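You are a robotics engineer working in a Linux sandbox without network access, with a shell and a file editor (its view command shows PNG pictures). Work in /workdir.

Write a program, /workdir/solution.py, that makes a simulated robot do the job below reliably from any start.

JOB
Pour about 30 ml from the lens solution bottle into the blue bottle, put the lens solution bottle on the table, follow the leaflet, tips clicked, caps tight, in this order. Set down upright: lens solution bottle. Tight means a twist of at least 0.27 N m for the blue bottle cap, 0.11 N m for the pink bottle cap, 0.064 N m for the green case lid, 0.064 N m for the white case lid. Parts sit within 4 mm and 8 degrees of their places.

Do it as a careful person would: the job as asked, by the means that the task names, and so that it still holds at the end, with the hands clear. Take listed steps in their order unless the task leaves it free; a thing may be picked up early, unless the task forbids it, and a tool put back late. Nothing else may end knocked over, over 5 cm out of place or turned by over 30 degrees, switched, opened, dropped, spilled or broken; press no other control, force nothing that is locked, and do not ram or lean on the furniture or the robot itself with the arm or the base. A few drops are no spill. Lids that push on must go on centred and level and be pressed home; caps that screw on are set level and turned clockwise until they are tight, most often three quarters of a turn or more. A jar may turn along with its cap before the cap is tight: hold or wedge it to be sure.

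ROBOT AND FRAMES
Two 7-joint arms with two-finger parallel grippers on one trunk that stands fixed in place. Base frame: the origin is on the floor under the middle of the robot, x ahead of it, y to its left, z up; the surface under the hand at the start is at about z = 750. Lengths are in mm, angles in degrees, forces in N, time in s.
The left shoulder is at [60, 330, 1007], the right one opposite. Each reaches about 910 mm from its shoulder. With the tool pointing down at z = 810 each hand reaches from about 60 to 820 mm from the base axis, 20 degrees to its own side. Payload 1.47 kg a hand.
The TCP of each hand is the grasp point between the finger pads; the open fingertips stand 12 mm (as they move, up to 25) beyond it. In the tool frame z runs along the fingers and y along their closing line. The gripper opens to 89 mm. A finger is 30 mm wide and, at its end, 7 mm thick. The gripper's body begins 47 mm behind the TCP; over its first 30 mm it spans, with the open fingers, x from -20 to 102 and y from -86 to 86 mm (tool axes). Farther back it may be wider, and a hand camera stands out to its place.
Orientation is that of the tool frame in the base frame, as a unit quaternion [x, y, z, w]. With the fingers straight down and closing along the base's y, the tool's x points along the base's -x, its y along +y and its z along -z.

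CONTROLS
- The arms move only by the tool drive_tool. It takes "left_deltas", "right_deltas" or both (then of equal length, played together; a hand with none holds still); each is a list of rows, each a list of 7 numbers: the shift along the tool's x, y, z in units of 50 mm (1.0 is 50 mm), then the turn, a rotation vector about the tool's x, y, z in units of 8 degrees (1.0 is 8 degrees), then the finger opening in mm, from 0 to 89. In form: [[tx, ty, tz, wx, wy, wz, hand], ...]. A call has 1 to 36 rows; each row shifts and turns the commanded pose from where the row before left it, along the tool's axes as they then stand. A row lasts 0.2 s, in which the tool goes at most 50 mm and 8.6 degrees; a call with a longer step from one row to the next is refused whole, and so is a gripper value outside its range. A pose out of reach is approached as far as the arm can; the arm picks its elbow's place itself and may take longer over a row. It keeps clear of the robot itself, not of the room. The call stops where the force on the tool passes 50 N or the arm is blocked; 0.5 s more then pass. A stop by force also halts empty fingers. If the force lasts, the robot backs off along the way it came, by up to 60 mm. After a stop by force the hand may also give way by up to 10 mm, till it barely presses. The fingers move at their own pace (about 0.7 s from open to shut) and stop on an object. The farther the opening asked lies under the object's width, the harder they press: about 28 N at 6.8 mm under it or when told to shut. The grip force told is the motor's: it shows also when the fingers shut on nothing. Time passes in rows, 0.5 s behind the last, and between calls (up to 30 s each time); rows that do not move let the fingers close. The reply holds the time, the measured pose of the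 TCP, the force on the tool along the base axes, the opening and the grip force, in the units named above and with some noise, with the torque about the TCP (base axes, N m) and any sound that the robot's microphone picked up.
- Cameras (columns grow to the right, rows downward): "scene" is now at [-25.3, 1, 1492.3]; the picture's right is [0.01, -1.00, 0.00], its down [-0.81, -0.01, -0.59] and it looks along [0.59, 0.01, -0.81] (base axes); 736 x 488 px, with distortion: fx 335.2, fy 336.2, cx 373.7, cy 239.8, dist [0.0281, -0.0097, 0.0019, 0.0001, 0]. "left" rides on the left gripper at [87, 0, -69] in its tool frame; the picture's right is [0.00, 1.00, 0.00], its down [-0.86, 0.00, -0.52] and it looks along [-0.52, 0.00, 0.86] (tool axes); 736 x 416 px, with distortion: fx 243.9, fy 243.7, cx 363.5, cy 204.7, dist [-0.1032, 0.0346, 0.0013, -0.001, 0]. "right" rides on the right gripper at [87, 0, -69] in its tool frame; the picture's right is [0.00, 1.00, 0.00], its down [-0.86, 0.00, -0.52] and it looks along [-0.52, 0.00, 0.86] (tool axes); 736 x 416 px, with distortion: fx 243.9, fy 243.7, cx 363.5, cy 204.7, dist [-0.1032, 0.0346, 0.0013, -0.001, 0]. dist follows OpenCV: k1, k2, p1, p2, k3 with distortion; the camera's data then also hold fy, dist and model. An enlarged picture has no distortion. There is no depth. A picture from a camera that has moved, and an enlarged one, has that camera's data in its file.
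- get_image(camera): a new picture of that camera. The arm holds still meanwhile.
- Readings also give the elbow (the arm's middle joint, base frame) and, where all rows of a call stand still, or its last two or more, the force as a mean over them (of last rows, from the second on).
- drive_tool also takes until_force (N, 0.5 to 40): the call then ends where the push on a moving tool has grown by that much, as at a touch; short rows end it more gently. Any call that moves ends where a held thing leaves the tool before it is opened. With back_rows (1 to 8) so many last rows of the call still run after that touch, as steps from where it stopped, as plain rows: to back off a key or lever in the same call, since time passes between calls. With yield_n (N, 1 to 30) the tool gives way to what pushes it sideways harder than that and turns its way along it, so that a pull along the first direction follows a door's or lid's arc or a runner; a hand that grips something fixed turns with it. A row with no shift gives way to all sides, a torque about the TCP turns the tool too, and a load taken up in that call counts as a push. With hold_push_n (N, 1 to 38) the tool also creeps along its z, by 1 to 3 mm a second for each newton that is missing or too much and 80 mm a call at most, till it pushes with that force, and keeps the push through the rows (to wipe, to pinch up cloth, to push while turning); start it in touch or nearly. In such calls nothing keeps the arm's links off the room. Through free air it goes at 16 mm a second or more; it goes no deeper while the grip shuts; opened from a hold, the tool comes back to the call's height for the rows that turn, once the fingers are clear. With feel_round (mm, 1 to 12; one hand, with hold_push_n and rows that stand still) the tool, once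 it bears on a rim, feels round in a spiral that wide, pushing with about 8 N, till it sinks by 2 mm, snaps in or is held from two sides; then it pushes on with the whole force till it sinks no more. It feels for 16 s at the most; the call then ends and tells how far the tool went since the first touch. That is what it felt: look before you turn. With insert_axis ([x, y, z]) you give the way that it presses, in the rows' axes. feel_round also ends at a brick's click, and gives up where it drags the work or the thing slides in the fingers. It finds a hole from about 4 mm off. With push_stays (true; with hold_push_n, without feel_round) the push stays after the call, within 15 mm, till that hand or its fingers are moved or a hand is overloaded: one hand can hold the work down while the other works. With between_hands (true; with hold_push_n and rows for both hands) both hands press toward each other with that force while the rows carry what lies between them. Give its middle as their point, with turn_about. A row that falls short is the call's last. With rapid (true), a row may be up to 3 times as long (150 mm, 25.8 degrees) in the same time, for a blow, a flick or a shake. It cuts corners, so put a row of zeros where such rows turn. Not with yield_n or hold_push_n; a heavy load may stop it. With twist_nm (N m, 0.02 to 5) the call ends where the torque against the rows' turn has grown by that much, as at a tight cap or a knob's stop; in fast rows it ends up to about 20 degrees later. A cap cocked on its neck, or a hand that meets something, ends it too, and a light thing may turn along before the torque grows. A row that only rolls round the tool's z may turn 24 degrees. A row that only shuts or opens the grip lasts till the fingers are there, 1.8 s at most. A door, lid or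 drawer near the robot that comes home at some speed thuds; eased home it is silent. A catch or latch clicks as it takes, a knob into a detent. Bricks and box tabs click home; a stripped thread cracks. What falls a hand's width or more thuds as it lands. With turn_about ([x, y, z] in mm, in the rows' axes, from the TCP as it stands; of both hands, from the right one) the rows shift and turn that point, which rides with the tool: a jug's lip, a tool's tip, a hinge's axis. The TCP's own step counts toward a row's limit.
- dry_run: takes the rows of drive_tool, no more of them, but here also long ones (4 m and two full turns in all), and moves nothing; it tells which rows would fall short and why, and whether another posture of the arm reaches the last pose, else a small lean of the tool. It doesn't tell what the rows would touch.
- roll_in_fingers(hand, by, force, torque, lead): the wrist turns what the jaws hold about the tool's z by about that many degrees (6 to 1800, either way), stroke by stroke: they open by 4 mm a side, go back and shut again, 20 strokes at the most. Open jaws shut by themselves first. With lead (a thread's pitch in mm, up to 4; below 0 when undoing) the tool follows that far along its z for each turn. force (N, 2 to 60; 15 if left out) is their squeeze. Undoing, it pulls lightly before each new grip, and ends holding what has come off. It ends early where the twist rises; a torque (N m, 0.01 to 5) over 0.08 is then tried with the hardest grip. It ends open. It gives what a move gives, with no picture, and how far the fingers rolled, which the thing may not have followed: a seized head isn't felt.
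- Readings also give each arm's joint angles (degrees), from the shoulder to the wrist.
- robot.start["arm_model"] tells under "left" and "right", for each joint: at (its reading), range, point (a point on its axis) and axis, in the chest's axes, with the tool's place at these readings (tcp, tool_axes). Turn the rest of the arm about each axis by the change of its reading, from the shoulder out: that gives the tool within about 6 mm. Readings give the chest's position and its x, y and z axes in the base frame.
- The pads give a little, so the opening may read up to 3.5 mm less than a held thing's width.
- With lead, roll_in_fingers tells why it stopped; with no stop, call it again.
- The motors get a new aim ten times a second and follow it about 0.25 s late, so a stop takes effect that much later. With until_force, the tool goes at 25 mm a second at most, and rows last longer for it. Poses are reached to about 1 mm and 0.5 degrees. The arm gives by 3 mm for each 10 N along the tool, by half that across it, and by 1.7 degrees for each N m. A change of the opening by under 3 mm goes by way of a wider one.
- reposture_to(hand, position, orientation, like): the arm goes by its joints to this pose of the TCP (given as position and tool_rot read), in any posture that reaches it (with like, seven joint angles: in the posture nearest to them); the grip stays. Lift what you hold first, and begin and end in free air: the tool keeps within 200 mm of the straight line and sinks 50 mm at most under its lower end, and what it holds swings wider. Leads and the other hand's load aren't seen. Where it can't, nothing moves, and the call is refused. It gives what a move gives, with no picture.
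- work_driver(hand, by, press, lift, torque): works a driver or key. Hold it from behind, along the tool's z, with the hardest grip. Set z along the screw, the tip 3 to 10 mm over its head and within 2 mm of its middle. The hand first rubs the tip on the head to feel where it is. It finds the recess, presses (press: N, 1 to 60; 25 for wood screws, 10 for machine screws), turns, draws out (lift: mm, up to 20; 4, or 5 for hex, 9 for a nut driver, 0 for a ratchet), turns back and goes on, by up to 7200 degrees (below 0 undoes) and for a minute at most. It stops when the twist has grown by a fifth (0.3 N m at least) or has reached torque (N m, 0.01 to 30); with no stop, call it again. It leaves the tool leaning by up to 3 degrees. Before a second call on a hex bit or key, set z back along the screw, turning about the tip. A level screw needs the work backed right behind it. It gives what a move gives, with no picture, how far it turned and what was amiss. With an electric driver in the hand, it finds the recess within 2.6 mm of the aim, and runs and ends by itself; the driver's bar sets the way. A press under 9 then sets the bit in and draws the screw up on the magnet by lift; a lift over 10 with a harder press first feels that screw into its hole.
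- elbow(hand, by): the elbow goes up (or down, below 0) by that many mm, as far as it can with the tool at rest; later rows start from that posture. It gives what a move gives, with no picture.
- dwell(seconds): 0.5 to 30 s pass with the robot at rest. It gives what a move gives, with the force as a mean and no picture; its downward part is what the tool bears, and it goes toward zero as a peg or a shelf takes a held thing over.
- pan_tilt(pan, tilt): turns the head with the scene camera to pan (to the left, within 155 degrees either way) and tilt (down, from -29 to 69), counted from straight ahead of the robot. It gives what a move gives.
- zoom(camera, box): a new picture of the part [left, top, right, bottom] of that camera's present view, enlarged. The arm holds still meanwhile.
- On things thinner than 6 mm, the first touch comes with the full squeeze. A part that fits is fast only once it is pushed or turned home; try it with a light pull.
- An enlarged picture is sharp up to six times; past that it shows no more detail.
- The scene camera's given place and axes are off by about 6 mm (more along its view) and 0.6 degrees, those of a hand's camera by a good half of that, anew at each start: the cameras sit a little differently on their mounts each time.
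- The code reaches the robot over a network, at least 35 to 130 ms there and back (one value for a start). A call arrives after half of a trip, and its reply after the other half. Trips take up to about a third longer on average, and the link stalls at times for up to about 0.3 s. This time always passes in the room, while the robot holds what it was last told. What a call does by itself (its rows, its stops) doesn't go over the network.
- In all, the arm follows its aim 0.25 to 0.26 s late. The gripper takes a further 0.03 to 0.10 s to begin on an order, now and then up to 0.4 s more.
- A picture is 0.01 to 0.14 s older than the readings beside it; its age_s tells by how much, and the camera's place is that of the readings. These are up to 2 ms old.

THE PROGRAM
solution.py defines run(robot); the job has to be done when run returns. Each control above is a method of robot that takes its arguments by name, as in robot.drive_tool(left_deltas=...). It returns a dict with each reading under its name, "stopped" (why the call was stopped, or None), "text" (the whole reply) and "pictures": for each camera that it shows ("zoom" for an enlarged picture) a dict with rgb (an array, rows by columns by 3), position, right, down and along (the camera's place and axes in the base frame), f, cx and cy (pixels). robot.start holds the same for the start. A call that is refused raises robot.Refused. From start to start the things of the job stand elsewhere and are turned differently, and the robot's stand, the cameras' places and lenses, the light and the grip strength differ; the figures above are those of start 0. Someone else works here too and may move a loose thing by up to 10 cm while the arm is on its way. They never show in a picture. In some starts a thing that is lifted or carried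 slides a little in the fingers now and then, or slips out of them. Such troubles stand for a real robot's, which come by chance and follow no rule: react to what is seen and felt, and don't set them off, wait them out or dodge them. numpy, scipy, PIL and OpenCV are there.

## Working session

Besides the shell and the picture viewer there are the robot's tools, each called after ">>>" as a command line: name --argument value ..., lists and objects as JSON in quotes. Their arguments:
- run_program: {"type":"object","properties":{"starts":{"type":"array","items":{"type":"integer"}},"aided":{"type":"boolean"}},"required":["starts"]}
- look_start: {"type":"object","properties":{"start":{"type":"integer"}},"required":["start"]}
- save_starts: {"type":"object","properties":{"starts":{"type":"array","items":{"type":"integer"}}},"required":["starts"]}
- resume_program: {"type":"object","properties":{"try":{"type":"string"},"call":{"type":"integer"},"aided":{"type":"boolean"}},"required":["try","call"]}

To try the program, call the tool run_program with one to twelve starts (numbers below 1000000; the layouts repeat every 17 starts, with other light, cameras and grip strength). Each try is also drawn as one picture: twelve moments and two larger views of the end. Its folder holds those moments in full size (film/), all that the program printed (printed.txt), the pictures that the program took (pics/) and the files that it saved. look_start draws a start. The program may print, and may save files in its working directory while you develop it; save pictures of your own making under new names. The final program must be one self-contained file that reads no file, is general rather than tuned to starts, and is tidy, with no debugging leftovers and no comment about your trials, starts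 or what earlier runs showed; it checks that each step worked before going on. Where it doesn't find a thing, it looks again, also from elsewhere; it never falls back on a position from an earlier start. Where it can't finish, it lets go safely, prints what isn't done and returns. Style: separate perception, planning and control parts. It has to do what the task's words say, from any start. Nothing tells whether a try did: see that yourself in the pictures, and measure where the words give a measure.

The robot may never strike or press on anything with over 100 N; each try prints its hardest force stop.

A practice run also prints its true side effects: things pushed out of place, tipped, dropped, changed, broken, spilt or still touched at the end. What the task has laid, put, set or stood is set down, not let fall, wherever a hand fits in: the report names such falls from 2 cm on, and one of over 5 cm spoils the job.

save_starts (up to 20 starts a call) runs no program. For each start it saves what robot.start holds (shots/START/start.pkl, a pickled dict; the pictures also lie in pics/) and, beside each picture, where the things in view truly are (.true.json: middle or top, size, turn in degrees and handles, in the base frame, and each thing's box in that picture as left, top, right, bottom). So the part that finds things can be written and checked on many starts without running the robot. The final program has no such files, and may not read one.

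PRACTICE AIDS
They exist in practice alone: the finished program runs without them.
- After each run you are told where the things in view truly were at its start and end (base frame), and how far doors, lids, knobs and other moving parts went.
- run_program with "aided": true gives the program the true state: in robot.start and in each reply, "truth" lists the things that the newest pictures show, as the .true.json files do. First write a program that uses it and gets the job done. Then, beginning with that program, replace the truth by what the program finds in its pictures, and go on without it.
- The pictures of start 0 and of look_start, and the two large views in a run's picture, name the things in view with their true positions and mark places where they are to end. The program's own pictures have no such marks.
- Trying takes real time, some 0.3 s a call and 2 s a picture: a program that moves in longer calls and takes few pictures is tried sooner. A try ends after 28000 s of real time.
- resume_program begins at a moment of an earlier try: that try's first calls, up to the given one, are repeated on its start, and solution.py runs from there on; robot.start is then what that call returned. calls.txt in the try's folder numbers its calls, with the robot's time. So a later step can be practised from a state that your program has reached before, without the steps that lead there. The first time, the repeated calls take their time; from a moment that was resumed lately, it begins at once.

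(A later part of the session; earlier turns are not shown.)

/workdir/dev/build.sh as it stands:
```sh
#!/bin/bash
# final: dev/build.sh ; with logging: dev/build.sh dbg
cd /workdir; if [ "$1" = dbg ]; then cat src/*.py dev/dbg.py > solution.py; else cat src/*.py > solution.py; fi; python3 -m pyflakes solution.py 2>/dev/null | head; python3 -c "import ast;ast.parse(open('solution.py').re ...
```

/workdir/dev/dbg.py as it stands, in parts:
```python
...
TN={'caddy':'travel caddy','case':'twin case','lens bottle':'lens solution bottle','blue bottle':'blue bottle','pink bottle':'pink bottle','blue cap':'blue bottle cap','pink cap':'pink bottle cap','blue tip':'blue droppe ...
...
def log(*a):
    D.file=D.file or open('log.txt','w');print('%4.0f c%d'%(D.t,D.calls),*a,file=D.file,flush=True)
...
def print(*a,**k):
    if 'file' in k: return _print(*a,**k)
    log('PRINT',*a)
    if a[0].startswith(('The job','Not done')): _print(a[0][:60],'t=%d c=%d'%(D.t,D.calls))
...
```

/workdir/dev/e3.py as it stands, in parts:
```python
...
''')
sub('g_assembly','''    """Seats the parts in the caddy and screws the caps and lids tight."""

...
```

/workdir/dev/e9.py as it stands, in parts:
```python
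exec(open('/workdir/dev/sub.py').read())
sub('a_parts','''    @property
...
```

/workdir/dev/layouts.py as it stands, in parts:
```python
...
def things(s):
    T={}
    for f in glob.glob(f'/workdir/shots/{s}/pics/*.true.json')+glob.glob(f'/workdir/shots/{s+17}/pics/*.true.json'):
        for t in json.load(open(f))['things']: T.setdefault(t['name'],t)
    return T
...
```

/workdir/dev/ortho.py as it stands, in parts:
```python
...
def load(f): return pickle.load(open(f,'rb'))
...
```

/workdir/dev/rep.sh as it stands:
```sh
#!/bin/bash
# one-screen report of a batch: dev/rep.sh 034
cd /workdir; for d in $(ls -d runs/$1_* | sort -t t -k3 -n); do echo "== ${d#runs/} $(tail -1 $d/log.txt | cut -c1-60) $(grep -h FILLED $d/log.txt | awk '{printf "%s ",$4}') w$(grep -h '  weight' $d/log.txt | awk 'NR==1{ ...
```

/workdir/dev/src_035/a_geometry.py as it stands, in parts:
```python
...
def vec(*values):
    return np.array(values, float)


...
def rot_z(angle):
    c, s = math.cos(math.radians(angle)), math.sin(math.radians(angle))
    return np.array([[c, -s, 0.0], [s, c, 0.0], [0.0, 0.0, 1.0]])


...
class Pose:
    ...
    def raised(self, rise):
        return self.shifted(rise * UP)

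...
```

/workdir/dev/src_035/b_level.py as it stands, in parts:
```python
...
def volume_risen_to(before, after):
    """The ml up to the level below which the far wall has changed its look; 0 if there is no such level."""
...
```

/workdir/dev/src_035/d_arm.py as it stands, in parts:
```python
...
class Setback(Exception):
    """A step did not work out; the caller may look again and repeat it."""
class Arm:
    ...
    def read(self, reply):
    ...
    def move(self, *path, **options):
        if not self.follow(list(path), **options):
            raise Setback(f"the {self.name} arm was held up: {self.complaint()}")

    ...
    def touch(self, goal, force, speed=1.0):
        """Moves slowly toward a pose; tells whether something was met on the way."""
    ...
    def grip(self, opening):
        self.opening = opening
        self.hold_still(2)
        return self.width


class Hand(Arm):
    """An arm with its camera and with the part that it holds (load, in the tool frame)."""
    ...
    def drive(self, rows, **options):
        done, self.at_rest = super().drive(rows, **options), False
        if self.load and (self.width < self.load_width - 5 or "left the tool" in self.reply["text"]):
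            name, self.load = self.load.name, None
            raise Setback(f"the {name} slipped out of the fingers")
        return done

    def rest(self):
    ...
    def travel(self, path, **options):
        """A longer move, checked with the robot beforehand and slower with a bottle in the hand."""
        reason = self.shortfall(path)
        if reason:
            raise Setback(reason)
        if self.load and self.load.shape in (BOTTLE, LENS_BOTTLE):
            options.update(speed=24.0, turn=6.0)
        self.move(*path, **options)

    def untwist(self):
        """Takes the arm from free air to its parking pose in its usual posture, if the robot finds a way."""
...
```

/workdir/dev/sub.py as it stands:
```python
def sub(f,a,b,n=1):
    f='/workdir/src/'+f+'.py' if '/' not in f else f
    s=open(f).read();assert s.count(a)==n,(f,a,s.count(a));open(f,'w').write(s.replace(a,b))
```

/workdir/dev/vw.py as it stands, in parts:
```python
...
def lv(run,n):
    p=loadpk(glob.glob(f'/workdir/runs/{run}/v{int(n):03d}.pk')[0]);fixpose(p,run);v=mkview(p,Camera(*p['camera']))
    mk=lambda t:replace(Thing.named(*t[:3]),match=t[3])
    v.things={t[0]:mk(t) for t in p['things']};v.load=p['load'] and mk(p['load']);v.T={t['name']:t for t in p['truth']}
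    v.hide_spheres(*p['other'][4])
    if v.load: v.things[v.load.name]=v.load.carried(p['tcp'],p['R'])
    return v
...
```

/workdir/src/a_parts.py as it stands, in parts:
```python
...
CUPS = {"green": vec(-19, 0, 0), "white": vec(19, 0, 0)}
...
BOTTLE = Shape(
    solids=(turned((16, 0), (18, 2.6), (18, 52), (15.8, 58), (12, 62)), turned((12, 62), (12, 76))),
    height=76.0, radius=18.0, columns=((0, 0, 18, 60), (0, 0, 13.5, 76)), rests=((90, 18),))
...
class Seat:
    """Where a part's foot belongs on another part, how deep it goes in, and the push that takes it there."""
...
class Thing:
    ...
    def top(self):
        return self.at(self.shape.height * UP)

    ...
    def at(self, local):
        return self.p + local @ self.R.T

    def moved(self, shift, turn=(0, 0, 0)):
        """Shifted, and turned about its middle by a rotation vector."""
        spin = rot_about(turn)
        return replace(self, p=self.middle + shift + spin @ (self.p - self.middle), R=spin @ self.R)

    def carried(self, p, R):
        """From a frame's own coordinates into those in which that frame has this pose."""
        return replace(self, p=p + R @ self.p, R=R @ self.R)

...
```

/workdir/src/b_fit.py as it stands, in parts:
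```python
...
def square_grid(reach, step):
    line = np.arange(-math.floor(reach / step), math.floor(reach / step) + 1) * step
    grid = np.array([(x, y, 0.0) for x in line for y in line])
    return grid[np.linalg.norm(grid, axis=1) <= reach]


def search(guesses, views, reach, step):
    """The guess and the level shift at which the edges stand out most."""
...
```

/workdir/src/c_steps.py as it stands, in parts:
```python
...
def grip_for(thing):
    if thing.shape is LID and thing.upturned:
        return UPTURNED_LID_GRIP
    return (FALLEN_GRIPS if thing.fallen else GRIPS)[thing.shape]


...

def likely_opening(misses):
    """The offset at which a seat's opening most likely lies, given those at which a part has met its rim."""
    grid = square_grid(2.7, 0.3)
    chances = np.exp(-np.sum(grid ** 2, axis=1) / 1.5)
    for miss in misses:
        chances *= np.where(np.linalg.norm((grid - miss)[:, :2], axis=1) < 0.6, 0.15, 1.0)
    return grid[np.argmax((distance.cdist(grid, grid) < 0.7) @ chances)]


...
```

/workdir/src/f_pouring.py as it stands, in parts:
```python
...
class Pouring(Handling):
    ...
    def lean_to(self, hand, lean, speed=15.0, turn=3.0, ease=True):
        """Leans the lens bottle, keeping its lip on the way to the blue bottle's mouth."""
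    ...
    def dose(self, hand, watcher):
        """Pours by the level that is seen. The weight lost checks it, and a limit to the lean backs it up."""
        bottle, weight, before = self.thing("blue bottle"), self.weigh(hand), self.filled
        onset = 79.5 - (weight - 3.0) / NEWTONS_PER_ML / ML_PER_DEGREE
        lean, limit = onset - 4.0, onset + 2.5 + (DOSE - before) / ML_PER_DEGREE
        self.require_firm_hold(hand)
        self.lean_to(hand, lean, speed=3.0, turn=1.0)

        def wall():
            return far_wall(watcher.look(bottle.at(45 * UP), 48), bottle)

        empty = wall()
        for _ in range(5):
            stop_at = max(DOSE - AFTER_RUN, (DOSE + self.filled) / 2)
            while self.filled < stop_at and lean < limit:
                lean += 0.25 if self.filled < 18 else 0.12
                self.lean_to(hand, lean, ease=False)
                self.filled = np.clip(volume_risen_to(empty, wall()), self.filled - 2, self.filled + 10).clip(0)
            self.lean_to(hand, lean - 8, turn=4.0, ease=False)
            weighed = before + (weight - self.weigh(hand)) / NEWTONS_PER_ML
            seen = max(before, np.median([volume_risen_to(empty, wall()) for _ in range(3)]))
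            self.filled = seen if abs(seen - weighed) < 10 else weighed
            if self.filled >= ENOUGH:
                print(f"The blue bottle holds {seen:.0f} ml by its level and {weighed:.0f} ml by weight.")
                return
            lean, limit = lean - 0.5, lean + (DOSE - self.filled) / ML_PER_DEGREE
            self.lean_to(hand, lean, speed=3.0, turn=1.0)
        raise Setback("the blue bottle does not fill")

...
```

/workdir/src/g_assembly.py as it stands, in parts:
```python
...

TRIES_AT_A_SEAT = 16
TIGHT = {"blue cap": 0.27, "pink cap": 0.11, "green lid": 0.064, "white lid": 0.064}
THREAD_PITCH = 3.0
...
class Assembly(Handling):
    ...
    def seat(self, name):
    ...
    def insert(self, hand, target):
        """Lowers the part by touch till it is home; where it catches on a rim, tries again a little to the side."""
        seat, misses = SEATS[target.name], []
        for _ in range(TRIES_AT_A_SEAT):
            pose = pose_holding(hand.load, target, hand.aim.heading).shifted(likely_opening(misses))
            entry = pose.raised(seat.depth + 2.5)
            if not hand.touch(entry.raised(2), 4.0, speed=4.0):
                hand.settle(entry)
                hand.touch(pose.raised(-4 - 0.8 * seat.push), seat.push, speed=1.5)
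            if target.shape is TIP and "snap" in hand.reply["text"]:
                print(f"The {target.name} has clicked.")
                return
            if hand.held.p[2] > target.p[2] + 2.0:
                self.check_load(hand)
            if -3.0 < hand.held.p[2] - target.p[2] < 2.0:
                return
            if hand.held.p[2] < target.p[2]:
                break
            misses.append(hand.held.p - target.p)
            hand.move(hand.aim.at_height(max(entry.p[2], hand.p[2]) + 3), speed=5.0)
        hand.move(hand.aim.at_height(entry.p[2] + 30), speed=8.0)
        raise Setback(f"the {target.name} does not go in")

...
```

```bash
cd /workdir; sed -i 's/grep -v "heard: snap\$"/grep -v "heard: snap$" | awk '"'"'!\/MOVED\/||!\/tilt [01]$\/||!s[$1]++'"'"'/' dev/rep.sh; bash dev/rep.sh 045 150 7; grep -A22 "STEP seat the blue bottle" runs/045_start34/log.txt | cut -c1-200
```

```text
== 045_start10 1813 c1253 PRINT The job is done. 27.3  w26
 511 c297 refit m1.00 at [273.95 205.95 758.3 ] err [-0.05 -0.05 0.3 ] lean 124/124
 511 c297 seat the blue tip at attempt 1: the blue tip does not rest as it seemed to
 667 c415 refit m0.97 at [366.02 218.89 770.6 ] err [ 0.02 0.89 -0.4 ] lean 57/57
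== 045_start30 1556 c1199 PRINT The job is done. 30.0  w35
== 045_start31 1611 c1176 PRINT The job is done. 30.9  w32
 372 c236 pour 30 ml into the blue bottle at attempt 1: there is no room for the left hand
1326 c967 MOVED pink bottle [ 374. -164. 800.] -> [ 372. -166. 800.] tilt 0
== 045_start32 2161 c1619 PRINT The job is done. 29.5  w28
 538 c326 seat the blue tip at attempt 1: the blue tip has shifted in the fingers
1346 c989 seat the green lid at attempt 1: the green lid does not go in
1612 c1194 MOVED travel caddy [378. -66. 772.] -> [380. -68. 772.] tilt 0
1644 c1216 MOVED white case lid [ 425. -230. 764.] -> [ 488. -187. 764.] tilt 0
1647 c1217 seat the white lid at attempt 1: the white lid is not where it was
1876 c1416 seat the white lid at attempt 2: the white lid does not go in
== 045_start33 1575 c1063 PRINT The job is done. 28.2  w30
== 045_start34  897 c516 PRINT Not done: seat the blue bottle; seat the pin 28.2  w30
 424 c246 seat the blue bottle at attempt 1: the blue bottle slipped out of the fingers
 431 c249 ! heard: thud
 493 c288 seat the blue bottle at attempt 2: the blue bottle was not found
 561 c326 seat the blue bottle at attempt 3: the blue bottle was not found
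 631 c364 seat the blue bottle at attempt 4: the blue bottle was not found
 696 c402 seat the blue bottle at attempt 5: the blue bottle was not found
 765 c440 seat the blue bottle at attempt 6: the blue bottle was not found
== 045_start35 1806 c1310 PRINT The job is done. 28.6  w26
 525 c327 ! left hand out of reach, approached as far as the arm can: row 1 (row 1: the arm would meet the robot's body; short by 4.0 mm and 0.0 degre
 526 c328 seat the blue tip at attempt 1: the left arm cannot reach
1525 c1101 seat the white lid at attempt 1: the white lid does not go in
== 045_start36 1562 c1083 PRINT The job is done. 34.4  w36
 544 c341 MOVED pink dropper tip [ 296. -254. 770.] -> [ 350. -242. 770.] tilt 0
 544 c341 seat the pink tip at attempt 1: the pink tip is not where it was
== 045_start38 1528 c1043 PRINT The job is done. 30.4  w27
 938 c615 MOVED pink bottle cap [563. -68. 847.] -> [564. -68. 842.] tilt 0
 976 c640 ! heard: thud stopped in row 11 (right hand): the held thing left the tool
 976 c640 seat the case at attempt 1: the case slipped out of the fingers
1265 c851 MOVED pink bottle [563. -68. 800.] -> [561. -70. 800.] tilt 0
== 045_start39 1653 c1152 PRINT The job is done. 28.6  w29
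== 045_start41 1681 c1183 PRINT The job is done. 34.4  w32
 525 c311 MOVED blue dropper tip [268. 18. 770.] -> [322. -49. 770.] tilt 0
 525 c311 seat the blue tip at attempt 1: the blue tip is not where it was
1594 c1127 MOVED pink bottle [ 395. -130. 800.] -> [ 398. -131. 800.] tilt 0
== 045_start44 1965 c1379 PRINT The job is done. 29.1  w33
 510 c321 MOVED travel caddy [416. -14. 772.] -> [418. -16. 772.] tilt 0
 552 c358 seat the blue bottle at attempt 1: the blue bottle is not where it was
 681 c443 refit m0.98 at [273.67 205.98 758.3 ] err [-0.33 -0.02 0.3 ] lean 124/124
 681 c443 seat the blue tip at attempt 1: the blue tip does not rest as it seemed to
 840 c561 refit m0.99 at [352.18 217.77 770.6 ] err [ 0.18 -0.23 -0.4 ] lean 57/57
 406 c231 STEP seat the blue bottle
 406 c233 take blue bottle left h0 t0 cost 0.0
 413 c237  v60 see blue bottle m0.68 at [516.18  91.47 796.  ] err [-1.82  0.47  0.  ] lean 0/0 moved 2.1
 418 c239   touch False short [ 0.12 -0.97  0.75] F [-0.8  0.2  0.5]
 419 c241  v61 see blue bottle m0.84 at [518.58  91.55 796.  ] err [0.58 0.55 0.  ] lean 0/0 moved 2.4
 421 c243   grip 35.5 26.0 [-0.18  0.01  0.28]
 424 c246    SETBACK in move the blue bottle slipped out of the fingers
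 424 c246 PRINT Could not seat the blue bottle at attempt 1: the blue bottle slipped out of the fingers
 431 c249    ! drive_tool heard: thud
 493 c288 survey caddy 1/0.74 blue cap 2/0.64 pink cap 1/0.65 pink tip 2/0.71 blue tip 1/0.62 case 1/0.47 white lid 2/0.74 green lid 0/0.62 pink bottle 1/0.57 lens bottle 2/0.61 48
 493 c288    SETBACK in thing the blue bottle was not found
 493 c288 PRINT Could not seat the blue bottle at attempt 2: the blue bottle was not found
 561 c326 survey caddy 1/0.74 blue cap 2/0.59 pink cap 1/0.56 pink tip 2/0.67 blue tip 1/0.63 case 1/0.41 white lid 1/0.70 green lid 1/0.60 pink bottle 2/0.55 lens bottle 2/0.56 48
 561 c326    SETBACK in thing the blue bottle was not found
 561 c326 PRINT Could not seat the blue bottle at attempt 3: the blue bottle was not found
 631 c364 survey caddy 1/0.71 blue cap 1/0.59 pink cap 2/0.60 pink tip 2/0.74 blue tip 1/0.63 case 0/0.46 white lid 2/0.75 green lid 1/0.51 pink bottle 3/0.53 lens bottle 2/0.58 48
 631 c364    SETBACK in thing the blue bottle was not found
 631 c364 PRINT Could not seat the blue bottle at attempt 4: the blue bottle was not found
 696 c402 survey caddy 2/0.67 blue cap 2/0.58 pink cap 1/0.62 pink tip 2/0.65 blue tip 1/0.58 case 1/0.41 white lid 1/0.79 green lid 1/0.61 pink bottle 1/0.55 lens bottle 3/0.50 48
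 696 c402    SETBACK in thing the blue bottle was not found
 696 c402 PRINT Could not seat the blue bottle at attempt 5: the blue bottle was not found
 765 c440 survey caddy 0/0.72 blue cap 1/0.63 pink cap 2/0.58 pink tip 2/0.70 blue tip 2/0.66 case 0/0.42 white lid 2/0.72 green lid 2/0.64 pink bottle 2/0.52 lens bottle 2/0.61 48
 765 c440    SETBACK in thing the blue bottle was not found
```

```bash
cd /workdir; sed -n 241,254p runs/045_start34/calls.txt | tr '\n' ';'; cat > solution.py <<'E'
import numpy as np
def run(robot):
    def show(r,tag):
        g=robot.get_image(camera='left');T={t['name']:t for t in g['truth']};b=T.get('blue bottle')
        print(tag,r['time'],r['left_position'],r['left_width'],r['left_grip_force'],r['stopped'],b and (b['centre'],b['tilt']),[l for l in r['text'].split('\n') if 'heard' in l])
    show(robot.start,'start')
    for i in range(4): show(robot.dwell(seconds=0.5),i)
E
```

```text
241 418.8 s zoom;242 419.6 s drive_tool;243 420.8 s drive_tool;244 421.9 s dwell;245 422.0 s zoom;246 423.8 s drive_tool;247 423.9 s dry_run;248 429.5 s drive_tool;249 430.9 s drive_tool;250 431.0 s dry_run;251 431.1 s dry_run;252 434.6 s drive_tool;253 435.7 s dwell;254 435.8 s get_image;
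```

>>> resume_program --try "045_start34" --call 246 --aided true

```text
start 34: the program ran to its end; ended at 426 s after 9 calls; force stops 0; side effects: set blue is still touched; picture: runs/046_start34/film.png
truly, at the start (base frame, mm): lens solution bottle middle [443.0, 334.0, 828.0], turned -104.0 degrees; blue bottle middle [518.0, 91.0, 796.0], turned 172.0 degrees; table top [665.0, -20.0, 750.0], turned -90.0 degrees; travel caddy middle [528.0, -57.0, 772.0], turned 166.0 degrees; pink bottle middle [376.0, -293.0, 796.0], turned -144.0 degrees; twin case middle [556.0, -181.0, 767.0], turned -163.0 degrees; blue dropper tip middle [268.0, 41.0, 770.0], turned -136.0 degrees; blue bottle cap middle [377.0, 160.0, 775.0], turned -54.0 degrees; pink dropper tip middle [509.0, -278.0, 770.0], turned -179.0 degrees; pink bottle cap middle [450.0, -203.0, 775.0], turned 153.0 degrees; green case lid middle [278.0, -46.0, 764.0], turned 96.0 degrees; white case lid middle [418.0, -409.0, 764.0], turned 57.0 degrees; cream work board middle [416.0, -144.0, 754.0], turned -90.0 degrees
truly, at the end (base frame, mm): lens solution bottle middle [654.0, 304.0, 828.0], turned -153.0 degrees; blue bottle middle [518.0, 92.0, 796.0], turned 161.0 degrees; table top [665.0, -20.0, 750.0], turned -90.0 degrees; travel caddy middle [528.0, -57.0, 772.0], turned 166.0 degrees; pink bottle middle [376.0, -293.0, 796.0], turned -144.0 degrees; twin case middle [556.0, -181.0, 767.0], turned -163.0 degrees; blue dropper tip middle [268.0, 41.0, 770.0], turned -136.0 degrees; blue bottle cap middle [377.0, 160.0, 775.0], turned -54.0 degrees; pink dropper tip middle [509.0, -278.0, 770.0], turned -179.0 degrees; pink bottle cap middle [450.0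, -203.0, 775.0], turned 153.0 degrees; green case lid middle [278.0, -46.0, 764.0], turned 96.0 degrees; white case lid middle [418.0, -409.0, 764.0], turned 57.0 degrees; lens solution bottle flip lid middle [634.0, 241.0, 771.0], turned to -0.0 degrees (shut 0.0, open 150.0); lens solution bottle cap middle [634.0, 240.0, 759.0], turned -113.0 degrees; cream work board middle [416.0, -144.0, 754.0], turned -90.0 degrees; leaflet middle [746.0, -102.0, 883.0], turned -91.0 degrees
truly, parts that move: lens solution bottle flip lid turns from 0 (shut) to 150 (open) degrees: -0 at the start, -0 to -0 on the way, -0 at the end
start 421.6 [519.3, 91.7, 847.2] 23.5 25.4 None ([518.0, 92.0, 796.0], 1) []
0 422.8 [519.3, 91.7, 847.2] 23.5 26.0 None ([518.0, 92.0, 796.0], 1) []
1 423.9 [519.3, 91.7, 847.2] 23.5 25.9 None ([518.0, 92.0, 796.0], 1) []
2 425.1 [519.3, 91.7, 847.2] 23.5 25.7 None ([518.0, 92.0, 796.0], 1) []
3 426.2 [519.3, 91.7, 847.2] 23.5 25.7 None ([518.0, 92.0, 796.0], 1) []
```

```bash
cd /workdir; grep -B36 -m1 "green lid does not go in" runs/045_start32/log.txt | cut -c1-150 | cut -c6- | awk 'NR<14||NR>30'; grep -B60 -m1 "white lid does not go in" runs/045_start35/log.txt | cut -c1-150 | grep -A12 "take white"; echo; grep -A22 "STEP seat the blue bottle" runs/045_start44/log.txt | cut -c1-160 | tail -17; grep -B3 -m1 "no room" runs/045_start31/log.txt | cut -c1-150; grep -h " is tight\|holds" runs/045_start3[0-3]/log.txt | cut -d' ' -f4- | sed 's/PRINT The //' | tr '\n' ' '
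```

```text
c890   touch False short [-0.5   0.43  0.1 ] F [ 0.  -0.5  0.6]
c897   touch True short [ 0.8  -0.77 13.5 ] F [ 0.9 -0.3  1.2]
c899  v126 load green lid True m0.84/0.98 s-0.0 true [ 0.21  0.12 -0.9 ] lean 0/6 w 31.1
c901   touch False short [ 1.1  -0.07 -0.4 ] F [ 0.3 -0.1 -0.4]
c907   touch True short [ 0.2  -0.37 13.5 ] F [-0.4  0.6  0.4]
c909  v127 load green lid True m0.86/0.98 s-0.0 true [ 0.37 -0.14 -0.9 ] lean 0/6 w 31.1
c911   touch False short [-0.5   0.03  0.5 ] F [ 0.4  0.1 -0.1]
c916   touch True short [ 0.2   0.53 13.  ] F [ 0.4 -0.6  0.8]
c918  v128 load green lid True m0.85/0.98 s-0.0 true [ 0.55  0.49 -1.4 ] lean 0/6 w 30.6
c920   touch False short [-0.3   0.03  0.3 ] F [ 0.3 -0.6  0.8]
c927   touch True short [ 2.1   0.33 13.5 ] F [-0.2 -0.6  1.2]
c929  v129 load green lid True m0.84/0.98 s-0.0 true [ 0.27  0.15 -1.  ] lean 0/6 w 30.6
c931   touch False short [ 1.   -0.67 -0.1 ] F [ 1.2 -0.4 -0.2]
c972   touch False short [ 0.3   0.83 -0.2 ] F [-0.6  0.2  0. ]
c976   touch True short [-0.6  -0.37 13.2 ] F [-0.1  0.2  0.9]
c978  v136 load green lid True m0.85/0.98 s-0.1 true [ 0.23 -0.1  -1.1 ] lean 0/6 w 30.6
c980   touch False short [-0.9  -1.17 -1.3 ] F [-0.4  0.   0.1]
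c985   touch True short [ 0.4   0.73 13.4 ] F [1.  0.5 0.4]
c987  v137 load green lid True m0.84/0.98 s-0.1 true [ 0.44 -0.19 -1.  ] lean 0/6 w 30.6
c989    SETBACK in insert the green lid does not go in
1389 c953 take white lid right h0 t0 cost 0.5
1395 c957  v131 see white lid m0.96 at [ 527.39 -242.41  764.5 ] err [ 0.39 -0.41  0.5 ] lean 0/0 moved 1.3
1398 c959   touch False short [ 0.41 -0.19  0.07] F [-1.  -0.2 -0.8]
1399 c961  v132 see white lid m0.77 at [ 527.64 -242.34  764.5 ] err [ 0.64 -0.34  0.5 ] lean 0/0 moved 0.3
1400 c962   grip 30.9 27.8 [ 0.09  0.15 -0.17]
1408 c970  v134 see cup m0.99 at [ 416.35 -195.18  788.  ] moved 1.6
1408 c971  v135 load white lid True m0.98/1.00 s0.0 true [-0.3  -0.52 -0.6 ] lean 0/1 w 30.9
1411 c972   touch False short [-1.08  0.03 -0.6 ] F [-0.3 -0.1 -0.4]
1418 c979   touch True short [ 0.72 -0.37 12.2 ] F [-0.5 -0.5  0.6]
1419 c981  v136 load white lid True m0.98/1.00 s0.0 true [-0.08  0.36 -1.3 ] lean 0/1 w 30.9
1421 c983   touch False short [-0.08 -0.17  0.3 ] F [0.4 0.  0.1]
1425 c987   touch True short [ 0.82 -0.07 12.  ] F [-0.8  0.2 -0.9]
1426 c989  v137 load white lid True m0.98/1.00 s0.0 true [-0.38  0.17 -1.4 ] lean 0/1 w 30.9

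 436 c256  v64 see caddy m1.00 at [419.3  -11.   771.75] err [ 0.3   0.   -0.25] lean 0/0 yaw 0.5 moved 0.2
 436 c257  v65 load blue bottle True m0.63/0.78 s-0.2 true [-1.39  0.64  0.1 ] lean 0/0 w 36.0
 439 c258   touch False short [ 0.77 -1.16  1.25] F [ 0.2  0.3 -0.9]
 443 c261   touch True short [ 0.57  0.54 29.75] F [1.4 0.7 0.4]
 444 c263  v66 load blue bottle True m0.50/0.78 s0.1 true [-1.82  0.08  0.3 ] lean 0/2 w 36.0
 446 c265   touch False short [-0.33 -0.56 -0.35] F [-0.5  0.1 -0.9]
 450 c268   touch True short [ 1.17  0.74 29.55] F [1.5 2.5 0.4]
 451 c270  v67 load blue bottle True m0.47/0.78 s0.2 true [-1.09  0.7   0.19] lean 0/3 w 36.0
 454 c272   touch False short [-0.63  0.34  0.75] F [0.  0.5 0. ]
 457 c274   touch True short [ 1.47  0.44 28.85] F [2.  2.1 1.2]
 458 c276  v68 load blue bottle True m0.46/0.78 s0.3 true [-1.85  0.29 -0.51] lean 0/3 w 36.0
 460 c278   touch False short [ 0.37  0.54 -0.45] F [-0.3  0.2 -1.1]
 464 c280   touch True short [ 0.27  0.34 29.15] F [0.6 1.1 0.9]
 465 c282  v69 load blue bottle True m0.46/0.78 s0.3 true [-1.37 -0.64  0.2 ] lean 0/3 w 36.0
 467 c284   touch False short [-0.23 -0.26 -0.95] F [-0.5 -0.2 -0.7]
 471 c287   touch True short [ 0.37  1.24 28.15] F [0.1 1.9 0.4]
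 472 c289  v70 load blue bottle True m0.47/0.78 s0.7 true [-0.79  0.05 -0.  ] lean 0/5 w 35.5
 372 c236  v58 lean ['74.50'] 30.9
 372 c236 PRINT The blue bottle holds 31 ml by its level and 32 ml by weight.
 372 c236 FILLED 30.9
 372 c236    SETBACK in check_way there is no room for the left hand
blue bottle holds 30 ml by its level and 35 ml by weight. blue cap is tight at 0.43 N m, after 444 degrees. The pink cap is tight at 0.60 N m, after 455 degrees. The green lid is tight at 0.20 N m, after 282 degrees. The white lid is tight at 0.25 N m, after 272 degrees. blue bottle holds 31 ml by its level and 32 ml by weight. blue cap is tight at 0.51 N m, after 449 degrees. The pink cap is tight at 0.21 N m, after 451 degrees. The green lid is tight at 0.24 N m, after 292 degrees. The white lid is tight at 0.27 N m, after 276 degrees. blue bottle holds 30 ml by its level and 28 ml by weight. blue cap is tight at 0.50 N m, after 449 degrees. The pink cap is tight at 0.34 N m, after 452 degrees. The green lid is tight at 0.22 N m, after 274 degrees. The white lid is tight at 0.34 N m, after 276 degrees. blue bottle holds 28 ml by its level and 30 ml by weight. blue cap is tight at 0.42 N m, after 443 degrees. The pink cap is tight at 0.35 N m, after 452 degrees. The green lid is tight at 0.36 N m, after 284 degrees. The white lid is tight at 0.25 N m, after 271 degrees. 
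```

```bash
cd /workdir; grep -B90 -m1 "green lid does not go in" runs/045_start32/log.txt | cut -c1-150 | grep -A11 "take green" | cut -c6-; grep -B22 -m1 "blue bottle is not where" runs/045_start44/log.txt | cut -c6-150 | tail -9; python3 - <<'E'
import glob,re,collections
R=collections.defaultdict(list)
for f in sorted(glob.glob('/workdir/runs/04[25]*/log.txt')):
    L=open(f).read()
    for blk in re.split(r'\n(?=.* take )',L):
        m=re.search(r'take (\w+ \w+|case)',blk)
        if m and ('inserted' in blk or 'not go in' in blk): R[m[1].split()[-1] if 'case' not in m[1] else 'case'].append(blk.split('inserted')[0].split('not go in')[0].count('touch True'))
for k,v in R.items(): print(k,v)
E
sed -n '/^class Seat/,/^}/p' src/a_parts.py
```

```text
c836 take green lid left h20 t0 cost 0.6
c840  v117 see green lid m0.98 at [318.61 135.37 764.5 ] err [-0.39 -0.63  0.5 ] lean 0/0 moved 0.8
c842   touch False short [-1.11  0.63 -0.53] F [0.5 0.1 0.2]
c844  v118 see green lid m0.98 at [318.54 135.18 764.5 ] err [-0.46 -0.82  0.5 ] lean 0/0 moved 0.2
c846   grip 31.1 27.9 [0.31 0.03 0.07]
c854  v120 see cup m0.94 at [353.16 -86.44 788.  ] moved 0.6
c855  v121 load green lid True m1.00/0.98 s-0.2 true [ 0.74  0.1  -1.4 ] lean 0/6 w 31.1
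c856   touch False short [-0.1   0.03 -1.8 ] F [-0.3  0.5 -0.1]
c857   touch True short [-0.   -0.37 13.6 ] F [-0.3  0.9  0.2]
c859  v122 load green lid True m0.84/0.98 s-0.0 true [ 0.64 -0.33 -0.8 ] lean 0/6 w 31.1
c861   touch False short [ 0.5  -0.07  0.  ] F [-0.9 -0.1 -0.3]
c866   touch True short [-0.   -0.37 13.  ] F [-0.2 -0.2  0.8]
c336  v76 load blue bottle True m0.41/0.78 s-0.1 true [-1.59 -0.17 -1.25] lean 0/7 w 35.5
c338   touch False short [-0.53  0.73  0.39] F [ 0.3  0.  -0.2]
c345   touch True short [ 0.67  0.23 29.99] F [ 0.6 -0.2 -1. ]
c347  v77 load blue bottle True m0.40/0.78 s-0.1 true [-0.83  0.15 -1.66] lean 0/7 w 35.5
c349   touch False short [ 0.67  0.43 -0.31] F [ 0.5  0.  -0.3]
c354   touch True short [-0.23 -1.27 11.49] F [-0.4 -0.1  0.6]
c354   inserted [ 0.71 -2.34  1.89]
c358  v78 see blue bottle m0.31 at [444.92  26.31 799.75] err [ 6.92  5.31 -0.25] lean 0/0 moved 4.0
c358    SETBACK in locate the blue bottle is not where it was
bottle [2, 1, 1, 7, 1, 1, 1, 1, 1, 2, 1, 1, 1, 1, 3, 1, 1, 1, 1, 1, 1, 1, 1, 1, 1, 1, 1, 1, 1, 1, 1, 1, 1, 4, 1, 1, 1, 2, 1, 1, 1, 1, 1, 13, 1]
tip [1, 1, 1, 1, 1, 1, 1, 1, 1, 1, 1, 1, 1, 1, 1, 1, 1, 1, 1, 1, 1, 1, 1, 1, 1, 1, 1, 1, 1, 1, 1, 1, 1, 1, 1, 1, 1, 1, 1, 1, 1, 1, 1, 1]
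cap [1, 1, 1, 1, 1, 1, 1, 2, 1, 1, 1, 1, 1, 1, 1, 1, 1, 1, 1, 1, 1, 1, 1, 1, 1, 1, 1, 1, 1, 2, 1, 1, 1, 1, 2, 1, 1, 1, 2, 1, 2, 1, 1, 2]
case [1, 1, 1, 1, 1, 1, 1, 1, 1, 3, 5, 1, 1, 1, 1, 1, 1, 1, 1, 1, 1, 1]
lid [2, 1, 1, 1, 1, 1, 1, 1, 1, 3, 1, 2, 1, 2, 1, 2, 1, 3, 4, 2, 1, 2, 2, 1, 2, 3, 1, 4, 16, 5, 16, 1, 1, 3, 1, 16, 1, 3, 1, 1, 1, 2, 3, 1, 1, 5, 2]
class Seat:
    """Where a part's foot belongs on another part, how deep it goes in, and the push that takes it there."""
    base: str
    place: np.ndarray
    depth: float
    push: float


SEATS = {"case": Seat("caddy", SLOT, 7.0, 6.0)}
for colour, well in WELLS.items():
    SEATS[f"{colour} bottle"] = Seat("caddy", well, 24.0, 7.0)
    SEATS[f"{colour} tip"] = Seat(f"{colour} bottle", 69.0 * UP, 7.0, 16.0)
    SEATS[f"{colour} cap"] = Seat(f"{colour} tip", -2.0 * UP, 26.0, 3.0)
for colour, cup in CUPS.items():
    SEATS[f"{colour} lid"] = Seat("case", cup + 11.5 * UP, 6.5, 3.0)


def caddy_with(seated):
    """The caddy's shape, marked with the rims of the hollows that are still empty."""
    rims = {f"{colour} bottle": circle(18.7, 28, *well[:2]) for colour, well in WELLS.items()}
    rims["case"] = rounded_box(69.2, 29.2, 0.3, 28, SLOT[1])
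    return replace(CADDY, marks=tuple((rim, "hollow") for name, rim in rims.items() if name not in seated))


PARTS = {
    "caddy": (caddy_with(()), "dark"), "case": (CASE, "green"), "lens bottle": (LENS_BOTTLE, "clear"),
    "blue cap": (CAP, "blue"), "pink cap": (CAP, "pink"),
    "blue tip": (TIP, "blue"), "pink tip": (TIP, "pink"),
    "green lid": (LID, "green"), "white lid": (LID, "white"),
    "blue bottle": (BOTTLE, "blue"), "pink bottle": (BOTTLE, "pink"),
}
```

```bash
cd /workdir; cat > dev/t35.py <<'E'
exec(open('/workdir/dev/vw.py').read().split("if __name__")[0])
for run,a,b,n,col in (('045_start35',134,151,'white lid','white'),('045_start32',162,182,'white lid','white')):
  o=[]
  for k in range(a,b):
    v=lv(run,k);T=v.T
    if not v.load or TN[n] not in T or 'twin case' not in T: continue
    c=T['twin case'];cup=vec(*c['centre'])+rot_z(c['yaw'])@CUPS[col];l=T[TN[n]];bel=v.things['case'].at(CUPS[col])
    d=vec(*l['centre'])-cup;e=bel-cup;h=v.things[n].middle-bel
    o.append('%d true(%.1f,%.1f,z%.0f,t%d) bel(%.1f,%.1f) cuperr(%.1f,%.1f)'%(k,d[0],d[1],l['centre'][2],l['tilt'],h[0],h[1],e[0],e[1]))
  print(run);print('\n'.join(o[:9]))
E
python3 dev/t35.py; grep -n "see cup" runs/045_start32/log.txt | cut -c1-100;  python3 dev/vw.py 3 045_35:134:case 045_35:136:white_lid 045_35:141:white_lid
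```

```text
045_start35
134 true(-1.2,1.3,z854,t1) bel(0.8,0.7) cuperr(-1.4,0.7)
135 true(-1.2,1.3,z854,t1) bel(-0.8,1.3) cuperr(0.1,0.2)
136 true(0.8,0.3,z804,t1) bel(0.3,0.4) cuperr(0.1,0.2)
137 true(0.8,-0.7,z804,t1) bel(0.6,-0.4) cuperr(0.1,0.2)
138 true(-0.2,0.3,z804,t2) bel(-0.5,-0.1) cuperr(0.1,0.2)
139 true(0.0,-0.9,z804,t1) bel(0.3,-0.4) cuperr(0.4,-0.1)
140 true(0.0,1.1,z804,t2) bel(-0.3,1.2) cuperr(0.4,-0.1)
141 true(-1.0,0.1,z804,t2) bel(-0.7,0.8) cuperr(0.4,-0.1)
142 true(0.0,-0.9,z804,t2) bel(-0.5,-0.1) cuperr(0.4,-0.1)
045_start32
165 true(96.9,-85.1,z767,t5) bel(95.9,-88.0) cuperr(-0.2,2.2)
166 true(0.9,3.9,z855,t5) bel(-0.1,1.6) cuperr(-0.2,2.2)
167 true(0.9,3.9,z855,t5) bel(0.2,3.5) cuperr(-0.5,0.3)
168 true(1.9,-1.1,z805,t5) bel(1.3,-0.9) cuperr(-0.5,0.3)
169 true(-0.1,-1.1,z805,t5) bel(-0.7,-0.6) cuperr(-0.5,-0.7)
170 true(-0.2,-1.4,z805,t5) bel(-0.3,-0.8) cuperr(-0.6,-1.0)
171 true(-0.2,-0.4,z805,t5) bel(-0.1,0.6) cuperr(-0.6,-1.0)
172 true(1.7,-0.8,z805,t5) bel(1.2,0.8) cuperr(-0.7,-1.4)
173 true(0.7,-1.8,z805,t5) bel(0.6,-0.1) cuperr(-0.7,-1.4)
186:1223 c854  v120 see cup m0.94 at [353.16 -86.44 788.  ] moved 0.6
248:1406 c1031  v145 see cup m0.93 at [351.93 -87.05 788.  ] moved 0.9
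291:1745 c1279  v166 see cup m0.99 at [ 390.52 -100.6   788.  ] moved 2.0
353:1941 c1465  v192 see cup m0.99 at [391.1  -99.29 788.  ] moved 0.4
```

View /workdir/pics/t.png

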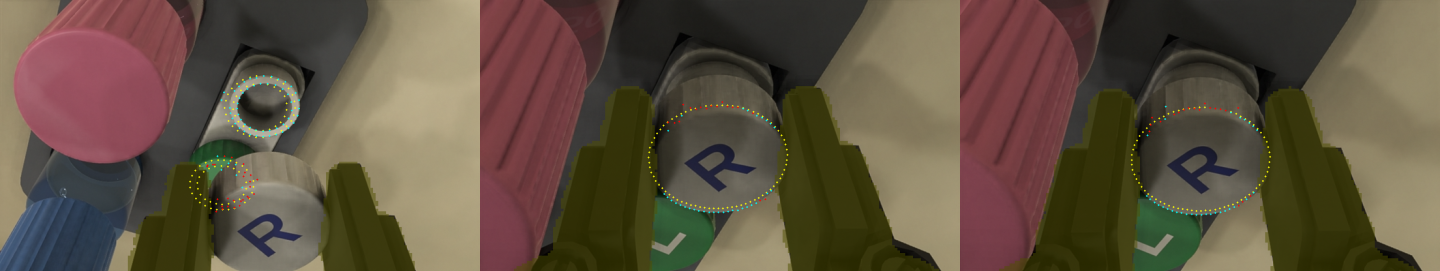

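```bash
cd /workdir; cat > /tmp/ed.py <<'E'
exec(open('/workdir/dev/sub.py').read())
sub('d_arm','''            name, self.load = self.load.name, None
            raise Setback(f"the {name} slipped out of the fingers")
        return done
''','''            raise Setback(self.note_slip())
        return done

    def note_slip(self):
        """Finds out whether a part that slipped has gone, or whether the fingers have caught it by its narrow top."""
        load, self.load = self.load, None
        if self.grip(0.0) < 3.0:
            return f"the {load.name} slipped out of the fingers"
        slide = (grip_for(load.carried(self.p, self.R)).height + 6 - load.shape.height) * self.R[2]
        self.load, self.load_width = load.moved(slide), self.width
        self.load_look = self.load_look and self.load_look.moved(slide)
        return f"the {load.name} slipped and is held by its top"
''')
sub('a_parts','''    """Where a part's foot belongs on another part, how deep it goes in, and the push that takes it there."""
    base: str
    place: np.ndarray
    depth: float
    push: float
''','''    """Where a part's foot belongs on another part, how deep it goes in, and the push that takes it there.

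    play: by how much it may be off and still go in. tries: how often it may meet the rim before it is gripped anew.
    """
    base: str
    place: np.ndarray
    depth: float
    push: float
    play: float = 0.6
    tries: int = 14
''')
sub('a_parts','Seat("caddy", well, 24.0, 7.0)','Seat("caddy", well, 24.0, 7.0, play=1.2, tries=7)')
sub('c_steps','''def likely_opening(misses):''','''def likely_opening(misses, play):''')
sub('c_steps','''    grid = square_grid(2.7, 0.3)
    chances = np.exp(-np.sum(grid ** 2, axis=1) / 1.5)
    for miss in misses:
        chances *= np.where(np.linalg.norm((grid - miss)[:, :2], axis=1) < 0.6, 0.15, 1.0)
    return grid[np.argmax((distance.cdist(grid, grid) < 0.7) @ chances)]''','''    grid = square_grid(4.5, 0.5)
    chances = np.exp(-np.sum(grid ** 2, axis=1) / 4.2)
    for miss in misses:
        chances *= np.where(np.linalg.norm((grid - miss / play)[:, :2], axis=1) < 1.0, 0.15, 1.0)
    return play * grid[np.argmax((distance.cdist(grid, grid) < 1.17) @ chances)]''')
sub('g_assembly','TRIES_AT_A_SEAT = 16\n','')
sub('g_assembly','range(TRIES_AT_A_SEAT)','range(seat.tries)')
sub('g_assembly','likely_opening(misses))','likely_opening(misses, seat.play))')
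sub('g_assembly','''                hand.touch(pose.raised(-4 - 0.8 * seat.push), seat.push, speed=1.5)
''','''                if not (target.shape is BOTTLE and hand.touch(entry.raised(-8), 3.0, speed=0.8)):
                    hand.touch(pose.raised(-4 - 0.8 * seat.push), seat.push, speed=1.5)
''')
sub('f_pouring','''            while self.filled < stop_at and lean < limit:
                lean += 0.25 if self.filled < 18 else 0.12
                self.lean_to(hand, lean, ease=False)
                self.filled = np.clip(volume_risen_to(empty, wall()), self.filled - 2, self.filled + 10).clip(0)
            self.lean_to(hand, lean - 8, turn=4.0, ease=False)
''','''            try:
                while self.filled < stop_at and lean < limit:
                    lean += 0.25 if self.filled < 18 else 0.12
                    self.lean_to(hand, lean, ease=False)
                    self.filled = np.clip(volume_risen_to(empty, wall()), self.filled - 2, self.filled + 10).clip(0)
            finally:
                if hand.load:
                    self.lean_to(hand, lean - 8, turn=4.0, ease=False)
''')
E
python3 /tmp/ed.py; bash dev/build.sh dbg; sed -n '/^class Thing/,/^class Seat/p' src/a_parts.py | head -90; cat src/b_level.py
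```

```text
class Thing:
    """A part at a pose.

    match: how much of its outline a picture bore out.
    sunk: the height up to which its seat hides it.
    pattern: the print on its top, where that serves to follow it.
    cargo: the parts seated in it, in its own frame.
    """
    name: str
    shape: Shape
    paint: str
    p: np.ndarray
    R: np.ndarray = field(default_factory=lambda: np.eye(3))
    match: float = 0.0
    sunk: float = 0.0
    pattern: np.ndarray = None
    cargo: tuple = ()

    @staticmethod
    def named(name, p, R=np.eye(3)):
        return Thing(name, *PARTS[name], np.array(p, float), R)

    @property
    def yaw(self):
        return azimuth(self.R[:, 0])

    @property
    def lean(self):
        return math.degrees(math.acos(np.clip(self.R[2, 2], -1, 1)))

    @property
    def fallen(self):
        return self.lean > 20

    @property
    def upturned(self):
        return self.lean > 170

    @property
    def lowest(self):
        return self.at(self.shape.surface)[:, 2].min()

    @property
    def middle(self):
        return self.at(self.shape.height / 2 * UP)

    @property
    def top(self):
        return self.at(self.shape.height * UP)

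    @property
    def columns(self):
        """Upright cylinders (x, y, radius, top) that cover it where it is."""
        if self.lean < 8:
            return [(*self.at(vec(x, y, top / 2))[:2], radius, self.p[2] + top) for x, y, radius, top in self.shape.columns]
        top, radius = self.at(self.shape.surface)[:, 2].max(), self.shape.radius
        return [(*self.at(share * self.shape.height * UP)[:2], radius, top) for share in (0.15, 0.5, 0.85)]

    def at(self, local):
        return self.p + local @ self.R.T

    def moved(self, shift, turn=(0, 0, 0)):
        """Shifted, and turned about its middle by a rotation vector."""
        spin = rot_about(turn)
        return replace(self, p=self.middle + shift + spin @ (self.p - self.middle), R=spin @ self.R)

    def carried(self, p, R):
        """From a frame's own coordinates into those in which that frame has this pose."""
        return replace(self, p=p + R @ self.p, R=R @ self.R)

    def seen_from(self, p, R):
        return replace(self, p=R.T @ (self.p - p), R=R.T @ self.R)


# =============================================================================
# Perception: the liquid in the blue bottle
# =============================================================================

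LEVELS = np.arange(8.0, 54.0, 0.5)
INNER_RADIUS, INNER_FLOOR = 16.8, 1.7


def far_wall(view, bottle):
    """The colours seen on the inside of the bottle's far wall, by level and round the wall."""
    away = azimuth(bottle.p - view.eye)
    arc = np.array([INNER_RADIUS * bearing(away + angle) for angle in np.linspace(-45, 45, 31)])
    return view.sample(bottle.p + arc + LEVELS[:, None, None] * UP)


def volume_risen_to(before, after):
    """The ml up to the level below which the far wall has changed its look; 0 if there is no such level."""
    change = np.linalg.norm(after - before * np.nanmedian(after[-20:] / before[-20:]), axis=-1)
    changed = np.nan_to_num(np.clip(np.nanmedian(change, axis=1) / 0.2, 0, 1))
    steps = sum(ndimage.correlate1d(changed, np.repeat([0.5, -0.5], span) / span, mode="nearest") for span in (4, 12))
    above = np.cumsum(changed[::-1])[::-1] / np.arange(len(changed), 0, -1)
    best = np.argmax(steps - above)
    if steps[best] < 0.24:
        return 0.0
    return math.pi * INNER_RADIUS ** 2 * (LEVELS[best] - INNER_FLOOR) / 1000
```

```bash
cd /workdir; python3 - <<'E'
import glob,re,numpy as np
for f in sorted(glob.glob('runs/0[34]*/log.txt')):
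    step=''
    L=open(f).read().split('\n')
    for i,l in enumerate(L):
        if 'STEP' in l or ' take ' in l: step=l[10:50]
        m=re.search(r'MOVED (.*?) \[(.*?)\] -> \[(.*?)\] tilt (\d+)',l)
        if m:
            a,b=(np.array(m[k].split(),float) for k in(2,3));d=np.linalg.norm((a-b)[:2])
            if d>25 and abs(a[2]-b[2])<2: print(f[5:-8],l[:10],m[1],'%.0f'%d,(b-a)[:2],'|',step)
E
ls -d runs/03[3-5]_* runs/04[25]_* | wc -l
```

```text
033_start0  508 c293  blue dropper tip 63 [ 56. -29.] | take blue tip left h-0 t0 cost 0.2
034_start2  556 c303  pink dropper tip 93 [ 89. -26.] | take pink tip left h-200 t0 cost 1.2
034_start6  505 c288  blue dropper tip 75 [  8. -75.] | take blue tip right h70 t0 cost 1.0
035_start15  511 c307  blue dropper tip 62 [43. 44.] | take blue tip left h-20 t0 cost 0.2
035_start18  633 c403  pink dropper tip 98 [-64. -74.] | take pink tip right h0 t0 cost 0.2
035_start7  659 c426  pink bottle cap 86 [-26. -82.] | take pink cap right h0 t0 cost 0.2
042_start26 1361 c942  white case lid 78 [-65. -43.] | take white lid right h10 t0 cost 0.5
045_start32 1644 c1216 white case lid 76 [63. 43.] |  take white lid right h-0 t0 cost 0.5
045_start36  544 c341  pink dropper tip 55 [54. 12.] | take pink tip left h-200 t0 cost 1.2
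045_start41  525 c311  blue dropper tip 86 [ 54. -67.] | take blue tip left h-0 t0 cost 0.2
50
```

```bash
cd /workdir; cat > /tmp/ed.py <<'E'
exec(open('/workdir/dev/sub.py').read())
sub('d_arm','''        """A longer move, checked with the robot beforehand and slower with a bottle in the hand."""
''','''        """A longer move, checked with the robot beforehand and slower with a bottle in the hand.

        A slanted hand comes down beside things that may have been moved meanwhile, so it does that by touch.
        """
''')
sub('d_arm','''        self.move(*path, **options)

    def untwist''','''        *way, goal = path
        if abs(goal.tilt) < 25 or way[-1].p[2] < goal.p[2] + 10:
            self.move(*path, **options)
            return
        self.move(*way, **options)
        if self.touch(goal, 6.0, speed=5.0):
            self.move(way[-1], speed=10.0)
            raise Setback(f"the {self.name} hand met something on its way down")

    def untwist''')
E
python3 /tmp/ed.py; bash dev/build.sh dbg
```

```text
(no output)
```

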